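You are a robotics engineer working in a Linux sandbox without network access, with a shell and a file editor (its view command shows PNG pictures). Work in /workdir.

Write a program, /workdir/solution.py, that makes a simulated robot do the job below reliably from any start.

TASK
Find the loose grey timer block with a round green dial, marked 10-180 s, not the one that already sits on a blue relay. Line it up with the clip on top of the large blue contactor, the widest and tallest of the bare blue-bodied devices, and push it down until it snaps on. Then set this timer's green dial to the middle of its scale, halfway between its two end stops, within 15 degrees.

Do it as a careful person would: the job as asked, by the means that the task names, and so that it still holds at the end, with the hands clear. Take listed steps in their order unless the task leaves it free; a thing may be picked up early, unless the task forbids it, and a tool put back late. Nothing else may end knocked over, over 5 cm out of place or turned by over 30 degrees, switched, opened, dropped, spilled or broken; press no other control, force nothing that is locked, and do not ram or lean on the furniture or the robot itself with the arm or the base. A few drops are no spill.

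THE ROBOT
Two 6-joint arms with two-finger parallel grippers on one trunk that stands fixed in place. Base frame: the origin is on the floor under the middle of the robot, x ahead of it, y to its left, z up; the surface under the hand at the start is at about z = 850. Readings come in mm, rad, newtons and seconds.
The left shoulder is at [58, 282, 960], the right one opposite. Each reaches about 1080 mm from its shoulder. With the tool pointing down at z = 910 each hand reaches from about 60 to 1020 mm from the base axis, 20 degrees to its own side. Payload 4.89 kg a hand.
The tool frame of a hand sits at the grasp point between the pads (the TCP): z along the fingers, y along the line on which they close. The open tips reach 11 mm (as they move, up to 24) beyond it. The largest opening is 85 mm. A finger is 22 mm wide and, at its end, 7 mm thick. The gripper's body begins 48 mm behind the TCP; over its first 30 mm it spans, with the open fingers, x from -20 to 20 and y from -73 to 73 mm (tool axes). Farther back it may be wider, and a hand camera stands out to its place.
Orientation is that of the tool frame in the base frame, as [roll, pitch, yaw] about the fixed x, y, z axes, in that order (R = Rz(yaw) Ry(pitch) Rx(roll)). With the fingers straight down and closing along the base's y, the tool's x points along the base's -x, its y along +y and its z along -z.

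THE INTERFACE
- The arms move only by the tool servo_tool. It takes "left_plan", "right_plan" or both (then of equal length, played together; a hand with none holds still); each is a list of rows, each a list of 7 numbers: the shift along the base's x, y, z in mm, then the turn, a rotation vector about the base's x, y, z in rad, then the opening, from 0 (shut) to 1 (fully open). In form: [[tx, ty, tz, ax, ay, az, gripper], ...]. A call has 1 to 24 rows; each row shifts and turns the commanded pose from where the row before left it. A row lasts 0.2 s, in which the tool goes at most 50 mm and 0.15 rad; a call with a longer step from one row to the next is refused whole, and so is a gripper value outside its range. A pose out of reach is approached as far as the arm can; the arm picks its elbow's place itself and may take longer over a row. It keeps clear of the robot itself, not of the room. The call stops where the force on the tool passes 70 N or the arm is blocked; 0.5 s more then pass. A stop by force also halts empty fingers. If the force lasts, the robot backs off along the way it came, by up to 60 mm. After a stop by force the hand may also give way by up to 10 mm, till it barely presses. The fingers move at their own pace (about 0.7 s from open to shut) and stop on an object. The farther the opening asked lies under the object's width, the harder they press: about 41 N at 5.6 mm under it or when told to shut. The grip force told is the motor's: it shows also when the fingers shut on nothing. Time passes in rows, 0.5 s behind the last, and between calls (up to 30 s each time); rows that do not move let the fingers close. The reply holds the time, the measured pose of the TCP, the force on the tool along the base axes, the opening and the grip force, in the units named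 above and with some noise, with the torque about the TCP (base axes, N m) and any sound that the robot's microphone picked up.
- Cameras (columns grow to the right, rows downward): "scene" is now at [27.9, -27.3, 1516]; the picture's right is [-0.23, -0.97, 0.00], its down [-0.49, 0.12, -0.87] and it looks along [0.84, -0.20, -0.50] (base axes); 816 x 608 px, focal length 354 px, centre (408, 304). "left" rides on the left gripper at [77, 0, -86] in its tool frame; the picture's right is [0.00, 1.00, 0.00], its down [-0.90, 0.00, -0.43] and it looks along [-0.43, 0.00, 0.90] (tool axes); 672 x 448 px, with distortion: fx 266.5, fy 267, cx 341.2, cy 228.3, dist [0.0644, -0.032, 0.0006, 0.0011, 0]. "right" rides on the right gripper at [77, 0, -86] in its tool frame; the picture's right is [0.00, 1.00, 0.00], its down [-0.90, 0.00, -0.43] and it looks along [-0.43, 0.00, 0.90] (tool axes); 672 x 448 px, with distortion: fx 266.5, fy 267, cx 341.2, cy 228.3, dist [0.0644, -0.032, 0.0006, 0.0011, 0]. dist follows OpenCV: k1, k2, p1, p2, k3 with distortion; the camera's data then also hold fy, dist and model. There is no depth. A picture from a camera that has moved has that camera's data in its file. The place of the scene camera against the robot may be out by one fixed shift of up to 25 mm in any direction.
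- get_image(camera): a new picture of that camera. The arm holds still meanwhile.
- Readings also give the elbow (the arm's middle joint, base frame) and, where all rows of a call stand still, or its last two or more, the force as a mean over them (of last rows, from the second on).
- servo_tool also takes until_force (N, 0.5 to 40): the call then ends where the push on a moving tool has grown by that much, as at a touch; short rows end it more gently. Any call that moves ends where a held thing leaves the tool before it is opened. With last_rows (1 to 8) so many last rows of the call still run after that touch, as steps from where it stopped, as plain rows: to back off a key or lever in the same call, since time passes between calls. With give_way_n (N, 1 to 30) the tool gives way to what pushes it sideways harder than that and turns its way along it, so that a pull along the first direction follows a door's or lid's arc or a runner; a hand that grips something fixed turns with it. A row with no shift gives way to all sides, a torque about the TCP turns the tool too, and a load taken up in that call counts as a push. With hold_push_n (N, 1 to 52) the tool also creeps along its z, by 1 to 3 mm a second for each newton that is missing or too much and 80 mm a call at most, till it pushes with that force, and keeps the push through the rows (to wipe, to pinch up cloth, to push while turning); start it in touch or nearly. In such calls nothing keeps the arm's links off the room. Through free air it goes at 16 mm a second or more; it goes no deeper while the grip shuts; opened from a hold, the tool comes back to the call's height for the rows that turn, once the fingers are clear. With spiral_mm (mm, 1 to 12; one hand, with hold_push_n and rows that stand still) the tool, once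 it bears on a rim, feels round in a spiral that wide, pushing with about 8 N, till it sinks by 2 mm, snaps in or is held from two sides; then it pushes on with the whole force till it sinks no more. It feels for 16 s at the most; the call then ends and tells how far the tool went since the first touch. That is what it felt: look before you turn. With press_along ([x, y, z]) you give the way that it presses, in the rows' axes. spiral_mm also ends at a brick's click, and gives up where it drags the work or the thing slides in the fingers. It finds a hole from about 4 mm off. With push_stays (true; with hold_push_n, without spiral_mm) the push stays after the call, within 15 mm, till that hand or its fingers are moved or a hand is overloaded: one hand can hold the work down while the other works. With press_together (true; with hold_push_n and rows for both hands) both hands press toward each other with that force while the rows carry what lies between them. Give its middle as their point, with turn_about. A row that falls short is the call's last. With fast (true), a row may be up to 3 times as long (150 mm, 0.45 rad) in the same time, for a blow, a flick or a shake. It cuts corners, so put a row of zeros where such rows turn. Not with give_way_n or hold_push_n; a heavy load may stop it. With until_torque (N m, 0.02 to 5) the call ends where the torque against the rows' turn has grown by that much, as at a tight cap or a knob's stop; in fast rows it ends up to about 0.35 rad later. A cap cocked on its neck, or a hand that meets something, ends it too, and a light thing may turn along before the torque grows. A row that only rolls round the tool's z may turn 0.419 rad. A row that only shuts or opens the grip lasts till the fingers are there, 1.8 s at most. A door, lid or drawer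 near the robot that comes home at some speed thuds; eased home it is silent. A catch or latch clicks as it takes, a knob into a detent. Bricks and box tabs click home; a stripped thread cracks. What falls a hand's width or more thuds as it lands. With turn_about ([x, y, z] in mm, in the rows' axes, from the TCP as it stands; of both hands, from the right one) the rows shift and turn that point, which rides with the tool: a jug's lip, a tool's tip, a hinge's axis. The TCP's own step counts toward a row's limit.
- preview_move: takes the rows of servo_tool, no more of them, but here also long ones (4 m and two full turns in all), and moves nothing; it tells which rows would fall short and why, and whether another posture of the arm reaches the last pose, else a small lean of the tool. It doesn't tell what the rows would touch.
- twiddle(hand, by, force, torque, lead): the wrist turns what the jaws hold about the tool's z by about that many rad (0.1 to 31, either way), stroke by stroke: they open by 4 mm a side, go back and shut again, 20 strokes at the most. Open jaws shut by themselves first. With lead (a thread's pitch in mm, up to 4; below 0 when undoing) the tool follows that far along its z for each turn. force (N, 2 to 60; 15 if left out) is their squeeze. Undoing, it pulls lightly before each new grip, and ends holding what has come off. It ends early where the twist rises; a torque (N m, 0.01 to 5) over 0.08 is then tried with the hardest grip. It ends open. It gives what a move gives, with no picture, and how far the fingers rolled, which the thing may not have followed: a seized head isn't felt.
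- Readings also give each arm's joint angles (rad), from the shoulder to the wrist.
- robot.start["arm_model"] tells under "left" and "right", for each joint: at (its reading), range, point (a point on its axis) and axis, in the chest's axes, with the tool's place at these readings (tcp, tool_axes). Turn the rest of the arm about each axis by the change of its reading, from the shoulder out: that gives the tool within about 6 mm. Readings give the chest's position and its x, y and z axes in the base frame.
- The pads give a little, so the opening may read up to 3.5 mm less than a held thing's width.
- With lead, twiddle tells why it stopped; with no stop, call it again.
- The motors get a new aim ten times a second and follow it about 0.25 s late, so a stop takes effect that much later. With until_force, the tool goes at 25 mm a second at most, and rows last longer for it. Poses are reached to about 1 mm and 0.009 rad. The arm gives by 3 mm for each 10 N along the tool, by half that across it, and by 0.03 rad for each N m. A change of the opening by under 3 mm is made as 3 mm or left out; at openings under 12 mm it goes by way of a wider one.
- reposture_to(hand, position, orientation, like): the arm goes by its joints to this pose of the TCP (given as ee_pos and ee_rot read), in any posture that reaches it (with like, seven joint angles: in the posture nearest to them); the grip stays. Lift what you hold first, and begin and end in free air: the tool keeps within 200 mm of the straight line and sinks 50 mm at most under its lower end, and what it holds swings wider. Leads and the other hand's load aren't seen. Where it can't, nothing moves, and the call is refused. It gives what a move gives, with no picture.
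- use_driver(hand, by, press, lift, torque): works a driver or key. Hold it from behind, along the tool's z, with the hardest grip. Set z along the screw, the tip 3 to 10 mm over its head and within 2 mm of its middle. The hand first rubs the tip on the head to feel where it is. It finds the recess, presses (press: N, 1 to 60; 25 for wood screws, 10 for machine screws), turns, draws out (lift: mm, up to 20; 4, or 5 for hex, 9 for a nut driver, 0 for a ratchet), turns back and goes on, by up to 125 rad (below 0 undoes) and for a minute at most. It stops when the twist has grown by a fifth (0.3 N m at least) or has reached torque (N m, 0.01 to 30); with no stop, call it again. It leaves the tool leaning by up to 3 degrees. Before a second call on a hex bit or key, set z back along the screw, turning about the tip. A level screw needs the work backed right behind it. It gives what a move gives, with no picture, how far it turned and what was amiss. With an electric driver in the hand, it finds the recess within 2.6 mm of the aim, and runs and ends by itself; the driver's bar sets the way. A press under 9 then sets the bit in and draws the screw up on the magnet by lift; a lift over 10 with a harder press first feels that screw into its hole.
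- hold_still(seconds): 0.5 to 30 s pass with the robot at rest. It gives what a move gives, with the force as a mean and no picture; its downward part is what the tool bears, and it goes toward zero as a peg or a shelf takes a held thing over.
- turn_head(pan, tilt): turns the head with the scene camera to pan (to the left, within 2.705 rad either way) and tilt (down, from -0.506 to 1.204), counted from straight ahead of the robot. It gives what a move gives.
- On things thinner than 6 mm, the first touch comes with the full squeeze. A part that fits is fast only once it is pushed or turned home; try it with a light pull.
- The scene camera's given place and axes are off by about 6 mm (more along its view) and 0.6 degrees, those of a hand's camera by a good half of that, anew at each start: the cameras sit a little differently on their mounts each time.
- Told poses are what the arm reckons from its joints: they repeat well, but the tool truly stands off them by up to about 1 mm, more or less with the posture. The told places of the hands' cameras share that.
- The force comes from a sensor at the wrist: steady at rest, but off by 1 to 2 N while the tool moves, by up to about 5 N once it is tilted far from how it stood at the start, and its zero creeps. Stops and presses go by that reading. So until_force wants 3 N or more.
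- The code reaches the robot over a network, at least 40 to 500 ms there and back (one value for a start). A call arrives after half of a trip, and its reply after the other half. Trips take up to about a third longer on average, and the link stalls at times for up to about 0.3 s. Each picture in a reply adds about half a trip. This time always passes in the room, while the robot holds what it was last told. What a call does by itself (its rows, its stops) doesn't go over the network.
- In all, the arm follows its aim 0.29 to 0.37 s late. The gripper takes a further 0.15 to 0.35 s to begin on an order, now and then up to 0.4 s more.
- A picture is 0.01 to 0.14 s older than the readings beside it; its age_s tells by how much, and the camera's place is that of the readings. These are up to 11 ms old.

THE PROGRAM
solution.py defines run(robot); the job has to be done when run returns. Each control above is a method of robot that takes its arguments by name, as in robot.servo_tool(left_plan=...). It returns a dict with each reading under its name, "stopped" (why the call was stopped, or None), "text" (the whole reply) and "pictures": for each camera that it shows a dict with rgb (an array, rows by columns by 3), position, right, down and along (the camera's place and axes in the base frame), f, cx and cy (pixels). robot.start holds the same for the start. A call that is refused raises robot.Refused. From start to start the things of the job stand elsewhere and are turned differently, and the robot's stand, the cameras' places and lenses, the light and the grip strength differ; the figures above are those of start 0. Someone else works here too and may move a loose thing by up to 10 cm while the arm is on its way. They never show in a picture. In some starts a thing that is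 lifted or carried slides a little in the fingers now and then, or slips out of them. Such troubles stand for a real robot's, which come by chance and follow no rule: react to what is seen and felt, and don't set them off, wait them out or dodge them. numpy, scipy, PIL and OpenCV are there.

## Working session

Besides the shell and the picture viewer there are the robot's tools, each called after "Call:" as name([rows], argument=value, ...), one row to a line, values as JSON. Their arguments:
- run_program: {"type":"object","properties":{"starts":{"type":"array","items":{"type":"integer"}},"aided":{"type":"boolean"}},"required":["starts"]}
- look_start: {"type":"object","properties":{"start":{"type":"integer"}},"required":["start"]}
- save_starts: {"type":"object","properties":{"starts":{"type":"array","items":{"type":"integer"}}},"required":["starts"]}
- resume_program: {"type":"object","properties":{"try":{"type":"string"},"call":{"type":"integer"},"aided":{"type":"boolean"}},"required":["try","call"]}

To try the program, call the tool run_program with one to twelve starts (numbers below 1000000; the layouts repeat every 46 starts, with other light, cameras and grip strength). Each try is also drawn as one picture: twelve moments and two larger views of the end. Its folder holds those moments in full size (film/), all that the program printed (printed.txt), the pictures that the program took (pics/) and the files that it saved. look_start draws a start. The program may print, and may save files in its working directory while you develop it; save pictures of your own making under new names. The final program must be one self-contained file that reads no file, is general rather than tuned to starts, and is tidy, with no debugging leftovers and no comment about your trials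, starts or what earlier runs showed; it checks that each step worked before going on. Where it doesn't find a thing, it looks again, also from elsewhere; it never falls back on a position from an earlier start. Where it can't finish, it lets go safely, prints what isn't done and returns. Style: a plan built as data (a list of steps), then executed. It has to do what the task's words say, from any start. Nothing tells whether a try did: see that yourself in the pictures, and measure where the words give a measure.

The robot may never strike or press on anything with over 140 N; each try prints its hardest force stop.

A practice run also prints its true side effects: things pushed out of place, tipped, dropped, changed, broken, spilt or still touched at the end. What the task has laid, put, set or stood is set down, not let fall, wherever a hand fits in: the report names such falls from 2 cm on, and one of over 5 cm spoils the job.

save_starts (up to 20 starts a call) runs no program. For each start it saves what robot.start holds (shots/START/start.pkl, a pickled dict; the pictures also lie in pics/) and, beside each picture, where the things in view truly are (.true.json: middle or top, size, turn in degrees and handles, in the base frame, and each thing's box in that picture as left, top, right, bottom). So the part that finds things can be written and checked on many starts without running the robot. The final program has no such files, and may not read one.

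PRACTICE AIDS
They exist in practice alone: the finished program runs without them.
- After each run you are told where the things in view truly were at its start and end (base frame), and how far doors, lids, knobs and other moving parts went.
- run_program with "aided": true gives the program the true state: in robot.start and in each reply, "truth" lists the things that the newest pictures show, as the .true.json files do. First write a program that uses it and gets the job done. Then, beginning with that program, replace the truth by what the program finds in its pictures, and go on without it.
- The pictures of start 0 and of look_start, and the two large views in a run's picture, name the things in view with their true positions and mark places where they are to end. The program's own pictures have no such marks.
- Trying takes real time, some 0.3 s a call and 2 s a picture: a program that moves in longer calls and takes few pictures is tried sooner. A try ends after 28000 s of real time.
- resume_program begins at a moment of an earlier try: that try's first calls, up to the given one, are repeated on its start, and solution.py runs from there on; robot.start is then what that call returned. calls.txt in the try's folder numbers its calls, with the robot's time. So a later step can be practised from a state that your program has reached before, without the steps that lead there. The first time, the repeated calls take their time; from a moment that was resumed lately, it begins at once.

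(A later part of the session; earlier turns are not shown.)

Call:
run_program(starts=[0,2,4,9,10,15,17,35], aided=true)

```text
start 0: the program crashed; ended at 8 s after 3 calls; force stops 0; side effects: none; picture: runs/011_start0/film.png
truly, at the start (base frame, mm): large contactor middle [978.0, -62.0, 896.0], turned -8.0 degrees; 10-180 s delay dial middle [830.0, -70.0, 903.0], turned to -90.0 degrees (shut -135.0, open 135.0); level timer mode dial middle [749.0, 188.0, 915.0], turned to -0.0 degrees (shut -135.0, open 135.0); level timer range dial middle [762.0, 189.0, 915.0], turned to -0.0 degrees (shut -135.0, open 135.0); contact block plunger middle [748.0, 333.0, 887.0], slid to -0.0 (shut 0.0, open 3.0); level timer time dial middle [775.0, 189.0, 917.0], turned to -0.0 degrees (shut -135.0, open 135.0); float switch middle [760.0, 243.0, 871.0], turned -112.0 degrees; auxiliary contact block middle [748.0, 346.0, 869.0], turned -91.0 degrees; label flap middle [813.0, 307.0, 912.0], turned to -0.0 degrees (shut 0.0, open 100.0); float middle [755.0, 246.0, 865.0], slid to 5.0 (shut 0.0, open 8.0); float switch lead middle [794.0, 215.0, 899.0]; contact block plunger middle [749.0, 386.0, 887.0], slid to -0.0 (shut 0.0, open 3.0); contact block catch middle [728.0, 347.0, 858.0], turned to -0.0 degrees (shut 0.0, open 16.0); level timer middle [765.0, 186.0, 882.0], turned -88.0 degrees; phase monitor middle [773.0, 163.0, 890.0], turned -90.0 degrees; auxiliary contact block middle [749.0, 399.0, 869.0], turned -90.0 degrees
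truly, at the end (base frame, mm): large contactor middle [978.0, -62.0, 896.0], turned -8.0 degrees; 10-180 s delay dial middle [830.0, -70.0, 903.0], turned to -90.0 degrees (shut -135.0, open 135.0); pneumatic timer middle [830.0, -70.0, 875.0], turned -90.0 degrees; timer release catch middle [809.0, -70.0, 869.0], turned to -0.0 degrees (shut 0.0, open 16.0); starter start button middle [820.0, 70.0, 926.0], slid to 0.0 (shut 0.0, open 4.0); contact carrier middle [978.0, -60.0, 938.0], slid to -0.0 (shut 0.0, open 4.0); terminal screwdriver middle [815.0, -215.0, 865.0], turned -2.0 degrees; starter stop button middle [819.0, 86.0, 922.0], slid to 4.0 (shut 0.0, open 4.0); current dial middle [819.0, 100.0, 926.0], turned to 0.0 degrees (shut -135.0, open 135.0); time relay time dial middle [778.0, 124.0, 931.0], turned to 0.0 degrees (shut -135.0, open 135.0); time relay range dial middle [787.0, 124.0, 931.0], turned to 0.0 degrees (shut -135.0, open 135.0); motor starter middle [819.0, 84.0, 887.0], turned -89.0 degrees; push-button contact block middle [748.0, 71.0, 863.0], turned -87.0 degrees; time relay time dial middle [778.0, 147.0, 931.0], turned to 0.0 degrees (shut -135.0, open 135.0); time relay range dial middle [786.0, 147.0, 931.0], turned to 0.0 degrees (shut -135.0, open 135.0); time relay middle [774.0, 119.0, 890.0], turned -90.0 degrees
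truly, parts that move: 10-180 s delay dial turns from -135 (shut) to 135 (open) degrees: -90 at the start, -90 to -90 on the way, -90 at the end; level timer mode dial turns from -135 (shut) to 135 (open) degrees: -0 at the start, -0 to -0 on the way, -0 at the end; level timer range dial turns from -135 (shut) to 135 (open) degrees: -0 at the start, -0 to -0 on the way, -0 at the end; contact block plunger slides from 0 (shut) to 3 (open) mm: -0 at the start, -0 to -0 on the way, -0 at the end; level timer time dial turns from -135 (shut) to 135 (open) degrees: -0 at the start, -0 to -0 on the way, -0 at the end; label flap turns from 0 (shut) to 100 (open) degrees: -0 at the start, -0 to -0 on the way, -0 at the end; float slides from 0 (shut) to 8 (open) mm: 5 at the start, 5 to 5 on the way, 5 at the end; contact block catch turns from 0 (shut) to 16 (open) degrees: -0 at the start, -0 to -0 on the way, -0 at the end
start [830.0, -70.0, 903.0] [978.0, -62.0, 896.0] -8.0
Traceback (most recent call last):
  File "solution.py", line 79, in run
    H.fly(pose_of([780,-110,1120],rad(-15),rad(35))); H.look('s0'); tell(H,'s0'); S.update(H.truth)
                                                      ~~~~~~^^^^^^
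  File "solution.py", line 58, in look
    r=s.robot.get_image(camera=s.side); s.read(r); pic=r['pictures'][s.side]; s.truth={}
                                        ~~~~~~^^^
  File "solution.py", line 28, in read
    s.r=r; s.p=np.array(r[s.side+'_ee_pos']); s.R=Rotation.from_euler('xyz',r[s.side+'_ee_rot']).as_matrix()
                        ~^^^^^^^^^^^^^^^^^^
KeyError: 'right_ee_pos'

start 2: the program crashed; ended at 8 s after 3 calls; force stops 0; side effects: none; picture: runs/011_start2/film.png
truly, at the start (base frame, mm): large contactor middle [1017.0, -77.0, 896.0], turned 85.0 degrees; 10-180 s delay dial middle [880.0, -120.0, 903.0], turned to -90.0 degrees (shut -135.0, open 135.0); level timer mode dial middle [799.0, 138.0, 915.0], turned to -0.0 degrees (shut -135.0, open 135.0); level timer range dial middle [812.0, 139.0, 915.0], turned to -0.0 degrees (shut -135.0, open 135.0); level timer time dial middle [825.0, 139.0, 917.0], turned to -0.0 degrees (shut -135.0, open 135.0); phase monitor middle [823.0, 113.0, 890.0], turned -90.0 degrees; time relay middle [823.0, 92.0, 890.0], turned -90.0 degrees; level timer middle [815.0, 136.0, 882.0], turned -88.0 degrees; time relay middle [824.0, 69.0, 890.0], turned -90.0 degrees; push-button contact block middle [798.0, 21.0, 863.0], turned -87.0 degrees; float switch middle [810.0, 193.0, 871.0], turned -112.0 degrees; float middle [805.0, 196.0, 865.0], slid to 5.0 (shut 0.0, open 8.0); float switch lead middle [844.0, 165.0, 899.0]; current dial middle [869.0, 50.0, 926.0], turned to 0.0 degrees (shut -135.0, open 135.0); starter stop button middle [869.0, 36.0, 922.0], slid to 4.0 (shut 0.0, open 4.0); starter start button middle [870.0, 20.0, 926.0], slid to 0.0 (shut 0.0, open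 4.0)
truly, at the end (base frame, mm): large contactor middle [1017.0, -77.0, 896.0], turned 85.0 degrees; 10-180 s delay dial middle [880.0, -120.0, 903.0], turned to -90.0 degrees (shut -135.0, open 135.0); starter start button middle [870.0, 20.0, 926.0], slid to 0.0 (shut 0.0, open 4.0); starter stop button middle [869.0, 36.0, 922.0], slid to 4.0 (shut 0.0, open 4.0); pneumatic timer middle [880.0, -120.0, 875.0], turned -90.0 degrees; timer release catch middle [859.0, -120.0, 869.0], turned to -0.0 degrees (shut 0.0, open 16.0); current dial middle [869.0, 50.0, 926.0], turned to 0.0 degrees (shut -135.0, open 135.0); motor starter middle [869.0, 34.0, 887.0], turned -89.0 degrees; push-button contact block middle [798.0, 21.0, 863.0], turned -87.0 degrees; time relay middle [824.0, 69.0, 890.0], turned -90.0 degrees; contact carrier middle [1016.0, -77.0, 938.0], slid to -0.0 (shut 0.0, open 4.0); time relay middle [823.0, 92.0, 890.0], turned -90.0 degrees; terminal screwdriver middle [865.0, -265.0, 865.0], turned -2.0 degrees; level timer mode dial middle [799.0, 138.0, 915.0], turned to -0.0 degrees (shut -135.0, open 135.0); phase monitor middle [823.0, 113.0, 890.0], turned -90.0 degrees; level timer range dial middle [812.0, 139.0, 915.0], turned to -0.0 degrees (shut -135.0, open 135.0)
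truly, parts that move: 10-180 s delay dial turns from -135 (shut) to 135 (open) degrees: -90 at the start, -90 to -90 on the way, -90 at the end; level timer mode dial turns from -135 (shut) to 135 (open) degrees: -0 at the start, -0 to -0 on the way, -0 at the end; level timer range dial turns from -135 (shut) to 135 (open) degrees: -0 at the start, -0 to -0 on the way, -0 at the end; level timer time dial turns from -135 (shut) to 135 (open) degrees: -0 at the start, -0 to -0 on the way, -0 at the end; float slides from 0 (shut) to 8 (open) mm: 5 at the start, 5 to 5 on the way, 5 at the end; current dial turns from -135 (shut) to 135 (open) degrees: 0 at the start, 0 to 0 on the way, 0 at the end; starter stop button slides from 0 (shut) to 4 (open) mm: 4 at the start, 4 to 4 on the way, 4 at the end; starter start button slides from 0 (shut) to 4 (open) mm: 0 at the start, 0 to 0 on the way, 0 at the end
start [880.0, -120.0, 903.0] [1017.0, -77.0, 896.0] 85.0
Traceback (most recent call last):
  File "solution.py", line 79, in run
    H.fly(pose_of([780,-110,1120],rad(-15),rad(35))); H.look('s0'); tell(H,'s0'); S.update(H.truth)
                                                      ~~~~~~^^^^^^
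  File "solution.py", line 58, in look
    r=s.robot.get_image(camera=s.side); s.read(r); pic=r['pictures'][s.side]; s.truth={}
                                        ~~~~~~^^^
  File "solution.py", line 28, in read
    s.r=r; s.p=np.array(r[s.side+'_ee_pos']); s.R=Rotation.from_euler('xyz',r[s.side+'_ee_rot']).as_matrix()
                        ~^^^^^^^^^^^^^^^^^^
KeyError: 'right_ee_pos'

start 4: the program crashed; ended at 8 s after 3 calls; force stops 0; side effects: none; picture: runs/011_start4/film.png
truly, at the start (base frame, mm): large contactor middle [921.0, -42.0, 896.0], turned -141.0 degrees; 10-180 s delay dial middle [830.0, -70.0, 903.0], turned to -90.0 degrees (shut -135.0, open 135.0); green box middle [810.0, -350.0, 888.0], turned -90.0 degrees; level timer mode dial middle [749.0, 188.0, 915.0], turned to -0.0 degrees (shut -135.0, open 135.0); level timer range dial middle [762.0, 189.0, 915.0], turned to -0.0 degrees (shut -135.0, open 135.0); level timer time dial middle [775.0, 189.0, 917.0], turned to -0.0 degrees (shut -135.0, open 135.0); terminal screwdriver middle [815.0, -215.0, 865.0], turned -2.0 degrees; float switch middle [760.0, 243.0, 871.0], turned -112.0 degrees; label flap middle [813.0, 307.0, 912.0], turned to -0.0 degrees (shut 0.0, open 100.0); float switch lead middle [794.0, 215.0, 899.0]; contact block plunger middle [749.0, 386.0, 887.0], slid to -0.0 (shut 0.0, open 3.0); auxiliary contact block middle [748.0, 346.0, 869.0], turned -91.0 degrees; float middle [755.0, 246.0, 865.0], slid to 5.0 (shut 0.0, open 8.0); level timer middle [765.0, 186.0, 882.0], turned -88.0 degrees; contact block catch middle [728.0, 347.0, 858.0], turned to -0.0 degrees (shut 0.0, open 16.0); phase monitor middle [773.0, 163.0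, 890.0], turned -90.0 degrees
truly, at the end (base frame, mm): large contactor middle [921.0, -42.0, 896.0], turned -141.0 degrees; 10-180 s delay dial middle [830.0, -70.0, 903.0], turned to -90.0 degrees (shut -135.0, open 135.0); contact carrier middle [922.0, -43.0, 938.0], slid to -0.0 (shut 0.0, open 4.0); pneumatic timer middle [830.0, -70.0, 875.0], turned -90.0 degrees; timer release catch middle [809.0, -70.0, 869.0], turned to -0.0 degrees (shut 0.0, open 16.0); starter start button middle [820.0, 70.0, 926.0], slid to 0.0 (shut 0.0, open 4.0); terminal screwdriver middle [815.0, -215.0, 865.0], turned -2.0 degrees; starter stop button middle [819.0, 86.0, 922.0], slid to 4.0 (shut 0.0, open 4.0); current dial middle [819.0, 100.0, 926.0], turned to 0.0 degrees (shut -135.0, open 135.0); time relay time dial middle [778.0, 124.0, 931.0], turned to 0.0 degrees (shut -135.0, open 135.0); time relay range dial middle [787.0, 124.0, 931.0], turned to 0.0 degrees (shut -135.0, open 135.0); motor starter middle [819.0, 84.0, 887.0], turned -89.0 degrees; push-button contact block middle [748.0, 71.0, 863.0], turned -87.0 degrees; time relay time dial middle [778.0, 147.0, 931.0], turned to 0.0 degrees (shut -135.0, open 135.0); time relay range dial middle [786.0, 147.0, 931.0], turned to 0.0 degrees (shut -135.0, open 135.0); time relay middle [774.0, 119.0, 890.0], turned -90.0 degrees
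truly, parts that move: 10-180 s delay dial turns from -135 (shut) to 135 (open) degrees: -90 at the start, -90 to -90 on the way, -90 at the end; level timer mode dial turns from -135 (shut) to 135 (open) degrees: -0 at the start, -0 to -0 on the way, -0 at the end; level timer range dial turns from -135 (shut) to 135 (open) degrees: -0 at the start, -0 to -0 on the way, -0 at the end; level timer time dial turns from -135 (shut) to 135 (open) degrees: -0 at the start, -0 to -0 on the way, -0 at the end; label flap turns from 0 (shut) to 100 (open) degrees: -0 at the start, -0 to -0 on the way, -0 at the end; contact block plunger slides from 0 (shut) to 3 (open) mm: -0 at the start, -0 to -0 on the way, -0 at the end; float slides from 0 (shut) to 8 (open) mm: 5 at the start, 5 to 5 on the way, 5 at the end; contact block catch turns from 0 (shut) to 16 (open) degrees: -0 at the start, -0 to -0 on the way, -0 at the end
start [830.0, -70.0, 903.0] [921.0, -42.0, 896.0] -141.0
Traceback (most recent call last):
  File "solution.py", line 79, in run
    H.fly(pose_of([780,-110,1120],rad(-15),rad(35))); H.look('s0'); tell(H,'s0'); S.update(H.truth)
                                                      ~~~~~~^^^^^^
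  File "solution.py", line 58, in look
    r=s.robot.get_image(camera=s.side); s.read(r); pic=r['pictures'][s.side]; s.truth={}
                                        ~~~~~~^^^
  File "solution.py", line 28, in read
    s.r=r; s.p=np.array(r[s.side+'_ee_pos']); s.R=Rotation.from_euler('xyz',r[s.side+'_ee_rot']).as_matrix()
                        ~^^^^^^^^^^^^^^^^^^
KeyError: 'right_ee_pos'

start 9: the program crashed; ended at 7 s after 3 calls; force stops 0; side effects: none; picture: runs/011_start9/film.png
truly, at the start (base frame, mm): large contactor middle [1039.0, -44.0, 896.0], turned -149.0 degrees; 10-180 s delay dial middle [830.0, -20.0, 903.0], turned to -90.0 degrees (shut -135.0, open 135.0); level timer mode dial middle [749.0, 238.0, 915.0], turned to -0.0 degrees (shut -135.0, open 135.0); level timer range dial middle [762.0, 239.0, 915.0], turned to -0.0 degrees (shut -135.0, open 135.0); phase monitor middle [773.0, 213.0, 890.0], turned -90.0 degrees; time relay middle [773.0, 192.0, 890.0], turned -90.0 degrees; time relay middle [774.0, 169.0, 890.0], turned -90.0 degrees; level timer middle [765.0, 236.0, 882.0], turned -88.0 degrees; float switch lead middle [794.0, 265.0, 899.0]; float switch middle [760.0, 293.0, 871.0], turned -112.0 degrees; push-button contact block middle [748.0, 121.0, 863.0], turned -87.0 degrees; starter stop button middle [819.0, 136.0, 922.0], slid to 4.0 (shut 0.0, open 4.0); starter start button middle [820.0, 120.0, 926.0], slid to 0.0 (shut 0.0, open 4.0); float middle [755.0, 296.0, 865.0], slid to 5.0 (shut 0.0, open 8.0); label flap middle [814.0, 357.0, 912.0], turned to -0.0 degrees (shut 0.0, open 100.0); motor starter middle [819.0, 134.0, 887.0], turned -89.0 degrees
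truly, at the end (base frame, mm): large contactor middle [1039.0, -44.0, 896.0], turned -149.0 degrees; 10-180 s delay dial middle [830.0, -20.0, 903.0], turned to -90.0 degrees (shut -135.0, open 135.0); pneumatic timer middle [830.0, -20.0, 875.0], turned -90.0 degrees; terminal screwdriver middle [815.0, -165.0, 865.0], turned -2.0 degrees; timer release catch middle [809.0, -20.0, 869.0], turned to -0.0 degrees (shut 0.0, open 16.0); starter start button middle [820.0, 120.0, 926.0], slid to 0.0 (shut 0.0, open 4.0); green box middle [810.0, -300.0, 888.0], turned -90.0 degrees; starter stop button middle [819.0, 136.0, 922.0], slid to 4.0 (shut 0.0, open 4.0); contact carrier middle [1040.0, -45.0, 938.0], slid to -0.0 (shut 0.0, open 4.0); current dial middle [819.0, 150.0, 926.0], turned to 0.0 degrees (shut -135.0, open 135.0); time relay range dial middle [787.0, 174.0, 931.0], turned to 0.0 degrees (shut -135.0, open 135.0); motor starter middle [819.0, 134.0, 887.0], turned -89.0 degrees; push-button contact block middle [748.0, 121.0, 863.0], turned -87.0 degrees; contactor tester spring probe middle [1034.0, -335.0, 1022.0], slid to -0.0 (shut 0.0, open 22.0); time relay time dial middle [778.0, 197.0, 931.0], turned to 0.0 degrees (shut -135.0, open 135.0); time relay range dial middle [786.0, 197.0, 931.0], turned to 0.0 degrees (shut -135.0, open 135.0)
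truly, parts that move: 10-180 s delay dial turns from -135 (shut) to 135 (open) degrees: -90 at the start, -90 to -90 on the way, -90 at the end; level timer mode dial turns from -135 (shut) to 135 (open) degrees: -0 at the start, -0 to -0 on the way, -0 at the end; level timer range dial turns from -135 (shut) to 135 (open) degrees: -0 at the start, -0 to -0 on the way, -0 at the end; starter stop button slides from 0 (shut) to 4 (open) mm: 4 at the start, 4 to 4 on the way, 4 at the end; starter start button slides from 0 (shut) to 4 (open) mm: 0 at the start, 0 to 0 on the way, 0 at the end; float slides from 0 (shut) to 8 (open) mm: 5 at the start, 5 to 5 on the way, 5 at the end; label flap turns from 0 (shut) to 100 (open) degrees: -0 at the start, -0 to -0 on the way, -0 at the end; contact block catch turns from 0 (shut) to 16 (open) degrees: -0 at the start, -0 to -0 on the way, -0 at the end
start [830.0, -20.0, 903.0] [1039.0, -44.0, 896.0] -149.0
Traceback (most recent call last):
  File "solution.py", line 79, in run
    H.fly(pose_of([780,-110,1120],rad(-15),rad(35))); H.look('s0'); tell(H,'s0'); S.update(H.truth)
                                                      ~~~~~~^^^^^^
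  File "solution.py", line 58, in look
    r=s.robot.get_image(camera=s.side); s.read(r); pic=r['pictures'][s.side]; s.truth={}
                                        ~~~~~~^^^
  File "solution.py", line 28, in read
    s.r=r; s.p=np.array(r[s.side+'_ee_pos']); s.R=Rotation.from_euler('xyz',r[s.side+'_ee_rot']).as_matrix()
                        ~^^^^^^^^^^^^^^^^^^
KeyError: 'right_ee_pos'

start 10: the program crashed; ended at 8 s after 3 calls; force stops 0; side effects: none; picture: runs/011_start10/film.png
truly, at the start (base frame, mm): large contactor middle [1041.0, -77.0, 896.0], turned 151.0 degrees; 10-180 s delay dial middle [780.0, -70.0, 903.0], turned to -90.0 degrees (shut -135.0, open 135.0); level timer mode dial middle [699.0, 188.0, 915.0], turned to -0.0 degrees (shut -135.0, open 135.0); level timer range dial middle [712.0, 189.0, 915.0], turned to -0.0 degrees (shut -135.0, open 135.0); level timer time dial middle [725.0, 189.0, 917.0], turned to -0.0 degrees (shut -135.0, open 135.0); time relay middle [723.0, 142.0, 890.0], turned -90.0 degrees; time relay middle [724.0, 119.0, 890.0], turned -90.0 degrees; phase monitor middle [723.0, 163.0, 890.0], turned -90.0 degrees; current dial middle [769.0, 100.0, 926.0], turned to 0.0 degrees (shut -135.0, open 135.0); level timer middle [715.0, 186.0, 882.0], turned -88.0 degrees; starter stop button middle [769.0, 86.0, 922.0], slid to 4.0 (shut 0.0, open 4.0); starter start button middle [770.0, 70.0, 926.0], slid to 0.0 (shut 0.0, open 4.0); float switch lead middle [744.0, 215.0, 899.0]; push-button contact block middle [698.0, 71.0, 863.0], turned -87.0 degrees; float switch middle [710.0, 243.0, 871.0], turned -112.0 degrees; float middle [705.0, 246.0, 865.0], slid to 5.0 (shut 0.0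, open 8.0)
truly, at the end (base frame, mm): large contactor middle [1041.0, -77.0, 896.0], turned 151.0 degrees; 10-180 s delay dial middle [780.0, -70.0, 903.0], turned to -90.0 degrees (shut -135.0, open 135.0); pneumatic timer middle [780.0, -70.0, 875.0], turned -90.0 degrees; timer release catch middle [759.0, -70.0, 869.0], turned to -0.0 degrees (shut 0.0, open 16.0); starter start button middle [770.0, 70.0, 926.0], slid to 0.0 (shut 0.0, open 4.0); starter stop button middle [769.0, 86.0, 922.0], slid to 4.0 (shut 0.0, open 4.0); terminal screwdriver middle [765.0, -215.0, 865.0], turned -2.0 degrees; current dial middle [769.0, 100.0, 926.0], turned to 0.0 degrees (shut -135.0, open 135.0); motor starter middle [769.0, 84.0, 887.0], turned -89.0 degrees; contact carrier middle [1040.0, -78.0, 938.0], slid to -0.0 (shut 0.0, open 4.0); push-button contact block middle [698.0, 71.0, 863.0], turned -87.0 degrees; time relay middle [724.0, 119.0, 890.0], turned -90.0 degrees; green box middle [760.0, -350.0, 888.0], turned -90.0 degrees; contact block plunger middle [698.0, 333.0, 887.0], slid to -0.0 (shut 0.0, open 3.0); time relay middle [723.0, 142.0, 890.0], turned -90.0 degrees; contact carrier middle [864.0, 169.0, 924.0], slid to -0.0 (shut 0.0, open 4.0)
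truly, parts that move: 10-180 s delay dial turns from -135 (shut) to 135 (open) degrees: -90 at the start, -90 to -90 on the way, -90 at the end; level timer mode dial turns from -135 (shut) to 135 (open) degrees: -0 at the start, -0 to -0 on the way, -0 at the end; level timer range dial turns from -135 (shut) to 135 (open) degrees: -0 at the start, -0 to -0 on the way, -0 at the end; level timer time dial turns from -135 (shut) to 135 (open) degrees: -0 at the start, -0 to -0 on the way, -0 at the end; current dial turns from -135 (shut) to 135 (open) degrees: 0 at the start, 0 to 0 on the way, 0 at the end; starter stop button slides from 0 (shut) to 4 (open) mm: 4 at the start, 4 to 4 on the way, 4 at the end; starter start button slides from 0 (shut) to 4 (open) mm: 0 at the start, 0 to 0 on the way, 0 at the end; float slides from 0 (shut) to 8 (open) mm: 5 at the start, 5 to 5 on the way, 5 at the end
start [780.0, -70.0, 903.0] [1041.0, -77.0, 896.0] 151.0
Traceback (most recent call last):
  File "solution.py", line 79, in run
    H.fly(pose_of([780,-110,1120],rad(-15),rad(35))); H.look('s0'); tell(H,'s0'); S.update(H.truth)
                                                      ~~~~~~^^^^^^
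  File "solution.py", line 58, in look
    r=s.robot.get_image(camera=s.side); s.read(r); pic=r['pictures'][s.side]; s.truth={}
                                        ~~~~~~^^^
  File "solution.py", line 28, in read
    s.r=r; s.p=np.array(r[s.side+'_ee_pos']); s.R=Rotation.from_euler('xyz',r[s.side+'_ee_rot']).as_matrix()
                        ~^^^^^^^^^^^^^^^^^^
KeyError: 'right_ee_pos'

start 15: the program crashed; ended at 7 s after 3 calls; force stops 0; side effects: none; picture: runs/011_start15/film.png
truly, at the start (base frame, mm): large contactor middle [1016.0, 16.0, 896.0], turned -92.0 degrees; 10-180 s delay dial middle [880.0, -20.0, 903.0], turned to -90.0 degrees (shut -135.0, open 135.0); green box middle [860.0, -300.0, 888.0], turned -90.0 degrees; red box middle [855.0, -525.0, 888.0], turned -90.0 degrees; terminal screwdriver middle [865.0, -165.0, 865.0], turned -2.0 degrees; level timer mode dial middle [799.0, 239.0, 915.0], turned to -0.0 degrees (shut -135.0, open 135.0); level timer range dial middle [812.0, 239.0, 915.0], turned to -0.0 degrees (shut -135.0, open 135.0); level timer time dial middle [825.0, 240.0, 917.0], turned to -0.0 degrees (shut -135.0, open 135.0); phase monitor middle [823.0, 213.0, 890.0], turned -90.0 degrees; level timer middle [815.0, 236.0, 882.0], turned -88.0 degrees; time relay middle [823.0, 192.0, 890.0], turned -90.0 degrees; contactor test plunger middle [820.0, -684.0, 935.0], slid to -0.0 (shut 0.0, open 4.0); time relay middle [824.0, 169.0, 890.0], turned -90.0 degrees; float switch middle [810.0, 293.0, 871.0], turned -112.0 degrees; float middle [805.0, 296.0, 865.0], slid to 5.0 (shut 0.0, open 8.0); float switch lead middle [844.0, 265.0, 899.0]
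truly, at the end (base frame, mm): large contactor middle [1016.0, 16.0, 896.0], turned -92.0 degrees; 10-180 s delay dial middle [880.0, -20.0, 903.0], turned to -90.0 degrees (shut -135.0, open 135.0); terminal screwdriver middle [865.0, -165.0, 865.0], turned -2.0 degrees; pneumatic timer middle [880.0, -20.0, 875.0], turned -90.0 degrees; timer release catch middle [859.0, -20.0, 869.0], turned to -0.0 degrees (shut 0.0, open 16.0); starter start button middle [870.0, 120.0, 926.0], slid to 0.0 (shut 0.0, open 4.0); green box middle [860.0, -300.0, 888.0], turned -90.0 degrees; contact carrier middle [1017.0, 16.0, 938.0], slid to -0.0 (shut 0.0, open 4.0); starter stop button middle [869.0, 136.0, 922.0], slid to 4.0 (shut 0.0, open 4.0); current dial middle [869.0, 150.0, 926.0], turned to 0.0 degrees (shut -135.0, open 135.0); push-button contact block middle [798.0, 121.0, 863.0], turned -87.0 degrees; motor starter middle [869.0, 134.0, 887.0], turned -89.0 degrees; time relay middle [824.0, 169.0, 890.0], turned -90.0 degrees; time relay time dial middle [828.0, 198.0, 931.0], turned to 0.0 degrees (shut -135.0, open 135.0); time relay range dial middle [836.0, 198.0, 931.0], turned to 0.0 degrees (shut -135.0, open 135.0); time relay middle [823.0, 192.0, 890.0], turned -90.0 degrees
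truly, parts that move: 10-180 s delay dial turns from -135 (shut) to 135 (open) degrees: -90 at the start, -90 to -90 on the way, -90 at the end; level timer mode dial turns from -135 (shut) to 135 (open) degrees: -0 at the start, -0 to -0 on the way, -0 at the end; level timer range dial turns from -135 (shut) to 135 (open) degrees: -0 at the start, -0 to -0 on the way, -0 at the end; level timer time dial turns from -135 (shut) to 135 (open) degrees: -0 at the start, -0 to -0 on the way, -0 at the end; contactor test plunger slides from 0 (shut) to 4 (open) mm: -0 at the start, -0 to -0 on the way, -0 at the end; float slides from 0 (shut) to 8 (open) mm: 5 at the start, 5 to 5 on the way, 5 at the end; contact block catch turns from 0 (shut) to 16 (open) degrees: -0 at the start, -0 to -0 on the way, -0 at the end; timer release catch turns from 0 (shut) to 16 (open) degrees: -0 at the start, -0 to -0 on the way, -0 at the end
start [880.0, -20.0, 903.0] [1016.0, 16.0, 896.0] -92.0
Traceback (most recent call last):
  File "solution.py", line 79, in run
    H.fly(pose_of([780,-110,1120],rad(-15),rad(35))); H.look('s0'); tell(H,'s0'); S.update(H.truth)
                                                      ~~~~~~^^^^^^
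  File "solution.py", line 58, in look
    r=s.robot.get_image(camera=s.side); s.read(r); pic=r['pictures'][s.side]; s.truth={}
                                        ~~~~~~^^^
  File "solution.py", line 28, in read
    s.r=r; s.p=np.array(r[s.side+'_ee_pos']); s.R=Rotation.from_euler('xyz',r[s.side+'_ee_rot']).as_matrix()
                        ~^^^^^^^^^^^^^^^^^^
KeyError: 'right_ee_pos'

start 17: the program crashed; ended at 9 s after 3 calls; force stops 0; side effects: none; picture: runs/011_start17/film.png
truly, at the start (base frame, mm): large contactor middle [1038.0, -56.0, 896.0], turned 162.0 degrees; 10-180 s delay dial middle [830.0, -70.0, 903.0], turned to -90.0 degrees (shut -135.0, open 135.0); level timer mode dial middle [749.0, 188.0, 915.0], turned to -0.0 degrees (shut -135.0, open 135.0); level timer range dial middle [762.0, 189.0, 915.0], turned to -0.0 degrees (shut -135.0, open 135.0); level timer time dial middle [775.0, 189.0, 917.0], turned to -0.0 degrees (shut -135.0, open 135.0); time relay middle [773.0, 142.0, 890.0], turned -90.0 degrees; phase monitor middle [773.0, 163.0, 890.0], turned -90.0 degrees; time relay middle [774.0, 119.0, 890.0], turned -90.0 degrees; level timer middle [765.0, 186.0, 882.0], turned -88.0 degrees; push-button contact block middle [748.0, 71.0, 863.0], turned -87.0 degrees; float switch middle [760.0, 243.0, 871.0], turned -112.0 degrees; float switch lead middle [794.0, 215.0, 899.0]; current dial middle [819.0, 100.0, 926.0], turned to 0.0 degrees (shut -135.0, open 135.0); float middle [755.0, 246.0, 865.0], slid to 5.0 (shut 0.0, open 8.0); starter stop button middle [819.0, 86.0, 922.0], slid to 4.0 (shut 0.0, open 4.0); starter start button middle [820.0, 70.0, 926.0], slid to 0.0 (shut 0.0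, open 4.0)
truly, at the end (base frame, mm): large contactor middle [1038.0, -56.0, 896.0], turned 162.0 degrees; 10-180 s delay dial middle [830.0, -70.0, 903.0], turned to -90.0 degrees (shut -135.0, open 135.0); pneumatic timer middle [830.0, -70.0, 875.0], turned -90.0 degrees; timer release catch middle [809.0, -70.0, 869.0], turned to -0.0 degrees (shut 0.0, open 16.0); starter start button middle [820.0, 70.0, 926.0], slid to 0.0 (shut 0.0, open 4.0); terminal screwdriver middle [815.0, -215.0, 865.0], turned -2.0 degrees; starter stop button middle [819.0, 86.0, 922.0], slid to 4.0 (shut 0.0, open 4.0); current dial middle [819.0, 100.0, 926.0], turned to 0.0 degrees (shut -135.0, open 135.0); time relay range dial middle [787.0, 124.0, 931.0], turned to 0.0 degrees (shut -135.0, open 135.0); motor starter middle [819.0, 84.0, 887.0], turned -89.0 degrees; push-button contact block middle [748.0, 71.0, 863.0], turned -87.0 degrees; contact carrier middle [1038.0, -57.0, 938.0], slid to -0.0 (shut 0.0, open 4.0); time relay middle [774.0, 119.0, 890.0], turned -90.0 degrees; time relay middle [773.0, 142.0, 890.0], turned -90.0 degrees; green box middle [810.0, -350.0, 888.0], turned -90.0 degrees; phase monitor middle [773.0, 163.0, 890.0], turned -90.0 degrees
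truly, parts that move: 10-180 s delay dial turns from -135 (shut) to 135 (open) degrees: -90 at the start, -90 to -90 on the way, -90 at the end; level timer mode dial turns from -135 (shut) to 135 (open) degrees: -0 at the start, -0 to -0 on the way, -0 at the end; level timer range dial turns from -135 (shut) to 135 (open) degrees: -0 at the start, -0 to -0 on the way, -0 at the end; level timer time dial turns from -135 (shut) to 135 (open) degrees: -0 at the start, -0 to -0 on the way, -0 at the end; current dial turns from -135 (shut) to 135 (open) degrees: 0 at the start, 0 to 0 on the way, 0 at the end; float slides from 0 (shut) to 8 (open) mm: 5 at the start, 5 to 5 on the way, 5 at the end; starter stop button slides from 0 (shut) to 4 (open) mm: 4 at the start, 4 to 4 on the way, 4 at the end; starter start button slides from 0 (shut) to 4 (open) mm: 0 at the start, 0 to 0 on the way, 0 at the end
start [830.0, -70.0, 903.0] [1038.0, -56.0, 896.0] 162.0
Traceback (most recent call last):
  File "solution.py", line 79, in run
    H.fly(pose_of([780,-110,1120],rad(-15),rad(35))); H.look('s0'); tell(H,'s0'); S.update(H.truth)
                                                      ~~~~~~^^^^^^
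  File "solution.py", line 58, in look
    r=s.robot.get_image(camera=s.side); s.read(r); pic=r['pictures'][s.side]; s.truth={}
                                        ~~~~~~^^^
  File "solution.py", line 28, in read
    s.r=r; s.p=np.array(r[s.side+'_ee_pos']); s.R=Rotation.from_euler('xyz',r[s.side+'_ee_rot']).as_matrix()
                        ~^^^^^^^^^^^^^^^^^^
KeyError: 'right_ee_pos'

start 35: the program crashed; ended at 8 s after 3 calls; force stops 0; side effects: none; picture: runs/011_start35/film.png
truly, at the start (base frame, mm): large contactor middle [1075.0, -164.0, 896.0], turned 124.0 degrees; 10-180 s delay dial middle [880.0, -120.0, 903.0], turned to -90.0 degrees (shut -135.0, open 135.0); level timer mode dial middle [799.0, 138.0, 915.0], turned to -0.0 degrees (shut -135.0, open 135.0); level timer range dial middle [812.0, 139.0, 915.0], turned to -0.0 degrees (shut -135.0, open 135.0); level timer time dial middle [825.0, 139.0, 917.0], turned to -0.0 degrees (shut -135.0, open 135.0); phase monitor middle [823.0, 113.0, 890.0], turned -90.0 degrees; level timer middle [815.0, 136.0, 882.0], turned -88.0 degrees; time relay middle [823.0, 92.0, 890.0], turned -90.0 degrees; float switch middle [810.0, 193.0, 871.0], turned -112.0 degrees; float middle [805.0, 196.0, 865.0], slid to 5.0 (shut 0.0, open 8.0); time relay middle [824.0, 69.0, 890.0], turned -90.0 degrees; float switch lead middle [844.0, 165.0, 899.0]; push-button contact block middle [798.0, 21.0, 863.0], turned -87.0 degrees; contact block catch middle [778.0, 297.0, 858.0], turned to -0.0 degrees (shut 0.0, open 16.0); auxiliary contact block middle [798.0, 296.0, 869.0], turned -91.0 degrees; starter stop button middle [869.0, 36.0, 922.0], slid to 4.0 (shut 0.0,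 open 4.0)
truly, at the end (base frame, mm): large contactor middle [1075.0, -164.0, 896.0], turned 124.0 degrees; 10-180 s delay dial middle [880.0, -120.0, 903.0], turned to -90.0 degrees (shut -135.0, open 135.0); starter start button middle [870.0, 20.0, 926.0], slid to 0.0 (shut 0.0, open 4.0); starter stop button middle [869.0, 36.0, 922.0], slid to 4.0 (shut 0.0, open 4.0); pneumatic timer middle [880.0, -120.0, 875.0], turned -90.0 degrees; timer release catch middle [859.0, -120.0, 869.0], turned to -0.0 degrees (shut 0.0, open 16.0); current dial middle [869.0, 50.0, 926.0], turned to 0.0 degrees (shut -135.0, open 135.0); time relay range dial middle [836.0, 97.0, 931.0], turned to 0.0 degrees (shut -135.0, open 135.0); push-button contact block middle [798.0, 21.0, 863.0], turned -87.0 degrees; motor starter middle [869.0, 34.0, 887.0], turned -89.0 degrees; time relay middle [824.0, 69.0, 890.0], turned -90.0 degrees; time relay middle [823.0, 92.0, 890.0], turned -90.0 degrees; terminal screwdriver middle [865.0, -265.0, 865.0], turned -2.0 degrees; level timer mode dial middle [799.0, 138.0, 915.0], turned to -0.0 degrees (shut -135.0, open 135.0); phase monitor middle [823.0, 113.0, 890.0], turned -90.0 degrees; level timer range dial middle [812.0, 139.0, 915.0], turned to -0.0 degrees (shut -135.0, open 135.0)
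truly, parts that move: 10-180 s delay dial turns from -135 (shut) to 135 (open) degrees: -90 at the start, -90 to -90 on the way, -90 at the end; level timer mode dial turns from -135 (shut) to 135 (open) degrees: -0 at the start, -0 to -0 on the way, -0 at the end; level timer range dial turns from -135 (shut) to 135 (open) degrees: -0 at the start, -0 to -0 on the way, -0 at the end; level timer time dial turns from -135 (shut) to 135 (open) degrees: -0 at the start, -0 to -0 on the way, -0 at the end; float slides from 0 (shut) to 8 (open) mm: 5 at the start, 5 to 5 on the way, 5 at the end; contact block catch turns from 0 (shut) to 16 (open) degrees: -0 at the start, -0 to -0 on the way, -0 at the end; starter stop button slides from 0 (shut) to 4 (open) mm: 4 at the start, 4 to 4 on the way, 4 at the end; timer release catch turns from 0 (shut) to 16 (open) degrees: -0 at the start, -0 to -0 on the way, -0 at the end
start [880.0, -120.0, 903.0] [1075.0, -164.0, 896.0] 124.0
Traceback (most recent call last):
  File "solution.py", line 79, in run
    H.fly(pose_of([780,-110,1120],rad(-15),rad(35))); H.look('s0'); tell(H,'s0'); S.update(H.truth)
                                                      ~~~~~~^^^^^^
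  File "solution.py", line 58, in look
    r=s.robot.get_image(camera=s.side); s.read(r); pic=r['pictures'][s.side]; s.truth={}
                                        ~~~~~~^^^
  File "solution.py", line 28, in read
    s.r=r; s.p=np.array(r[s.side+'_ee_pos']); s.R=Rotation.from_euler('xyz',r[s.side+'_ee_rot']).as_matrix()
                        ~^^^^^^^^^^^^^^^^^^
KeyError: 'right_ee_pos'
```

```bash
cd /workdir; ls; ls dev runs; cat dev/mo.py
```

```text
dev
pics
runs
shots
solution.py
start0
tab.py
dev:
ba0.py
base.py
e1.py
e2.py
e3.py
e4.py
e5.py
layouts.py
mo.py
vis.py

runs:
002_start1
005_start1
006_start45
007_start45
008_start91
009_start91
010_start91
011_start0
011_start10
011_start15
011_start17
011_start2
011_start35
011_start4
011_start9
import math, pickle
import numpy as np, cv2
from scipy.spatial.transform import Rotation
rad=math.radians
UP=np.array([0,0,1.])
def level(a): return np.array([math.cos(a),math.sin(a),0.])
def frame(pose):
    h=level(pose[3]); z=h*math.sin(pose[4])-UP*math.cos(pose[4]); y=np.cross(h,UP)
    return np.column_stack([np.cross(y,z),y,z])
def pose_of(p,yaw,tilt): return np.array([*p,yaw,tilt],float)
def posture(side,pose):
    s=1 if side=='right' else -1
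    R=frame(pose); w=pose[:3]-242*R[:,2]-np.array([60,-420*s,960])
    psi=math.atan2(w[1],w[0])-s*math.asin(min(1,134/math.hypot(w[0],w[1])))
    n=level(psi+math.pi/2); u=np.cross(R[:,2],n); u/=np.linalg.norm(u)
    roll=math.atan2(u@R[:,1],-u@R[:,0]); plain=psi+math.pi-pose[3]
    roll+=2*math.pi*round((plain-roll)/(2*math.pi))
    return 817-np.linalg.norm(w-100*u-s*134*n), roll
def reachable(side,pose,spare=8):
    m,r=posture(side,pose); return m>spare and abs(r)<3.02
def wind(side,pose):
    q=pose.copy(); q[3]+=2*math.pi*round(posture(side,pose)[1]/(2*math.pi)); return q
def clear_path(side,a,b): return all(reachable(side,a+(b-a)*t,4) for t in np.linspace(0,1,25)[1:])
class Hand:
    def __init__(s,robot,side):
        s.robot,s.side=robot,side; s.grip=1.0; s.aim=pose_of([0,0,0],math.pi,0); s.read(robot.start); s.resync()
    def read(s,r):
        s.r=r; s.p=np.array(r[s.side+'_ee_pos']); s.R=Rotation.from_euler('xyz',r[s.side+'_ee_rot']).as_matrix()
        s.F=np.array(r[s.side+'_ft_force']); s.M=np.array(r[s.side+'_ft_torque']); s.width=r[s.side+'_width']
        s.heard=[l for l in r['text'].split('\n') if l.startswith('heard')]
    def resync(s):
        yaw=math.atan2(s.R[0,1],-s.R[1,1]); yaw+=2*math.pi*round((s.aim[3]-yaw)/(2*math.pi))
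        s.aim=pose_of(s.p,yaw,math.atan2(s.R[:,2]@level(yaw),-s.R[2,2])); s.aimR=s.R.copy()
    def path(s,poses,**k):
        for i in range(0,len(poses),24):
            rows=[]
            for q in poses[i:i+24]:
                R=frame(q); rows.append([float(v) for v in(*(q[:3]-s.aim[:3]),*Rotation.from_matrix(R@s.aimR.T).as_rotvec(),s.grip)]); s.aim=q.copy(); s.aimR=R
            r=s.robot.servo_tool(**{s.side+'_plan':rows},**k); s.read(r)
            if s.heard: print('   HEARD',s.heard,r['t'])
            if r['stopped']:
                if 'as was asked' not in r['stopped']: print('STOPPED',r['stopped'])
                s.resync(); return r['stopped']
    def move(s,pose,step=45,turn=0.13,**k):
        d=pose-s.aim; n=max(1,math.ceil(np.linalg.norm(d[:3])/step),math.ceil(math.hypot(d[3],d[4])/turn))
        return s.path([s.aim+d*(i+1)/n for i in range(n)],**k)
    def shift(s,d,**k): return s.move(s.aim+[*d,0,0],**k)
    def fly(s,pose,**k):
        pose=wind(s.side,pose)
        if not reachable(s.side,pose): print('UNREACHABLE',pose,posture(s.side,pose))
        if not clear_path(s.side,s.aim,pose):
            home=np.array([700,-150 if s.side=='right' else 150,1090])
            s.move(pose_of(home,s.aim[3],0),**k); s.move(pose_of(home,pose[3],0),**k)
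        return s.move(pose,**k)
    def jaws(s,mm):
        s.grip=mm/85; r=s.robot.servo_tool(**{s.side+'_plan':[[0,0,0,0,0,0,s.grip]]}); s.read(r)
    def look(s,name=None):
        r=s.robot.get_image(camera=s.side); s.read(r); pic=r['pictures'][s.side]; s.truth={}
        for t in r.get('truth') or []: s.truth.setdefault(t['name'],t)
        if name: pickle.dump({'pic':pic,'p':s.p,'R':s.R,'truth':r.get('truth'),'width':s.width},open(name+'.pkl','wb'))
        return pic
    def show(s,tag=''): print(tag,'t',s.r['t'],'p',s.p,'F',s.F,'M',s.M,'w',s.width,s.r[s.side+'_finger_force'])
def view(target,yaw,tilt,dist,off=rad(15)):
    q=pose_of([0,0,0],yaw,tilt); R=frame(q)
    q[:3]=np.asarray(target)-R@(np.array([77,0,-86])+dist*np.array([-math.sin(off),0,math.cos(off)])); return q
DIAL='10-180 s delay dial'
def tell(H,tag):
    T=H.truth; o=f"{tag} t={H.r['t']} w={H.width} "
    if DIAL in T: o+=f"dial {T[DIAL]['centre']} {T[DIAL]['now']} rel {np.round(np.array(T[DIAL]['centre'])-H.p,1)} "
    for n in('pneumatic timer','large contactor'):
        if n in T: o+=f"{n[:5]} {T[n]['centre']} y{T[n]['yaw']} t{T[n]['tilt']} "
    if 'timer release catch' in T: o+=f"catch {T['timer release catch']['now']}"
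    print(o)
```

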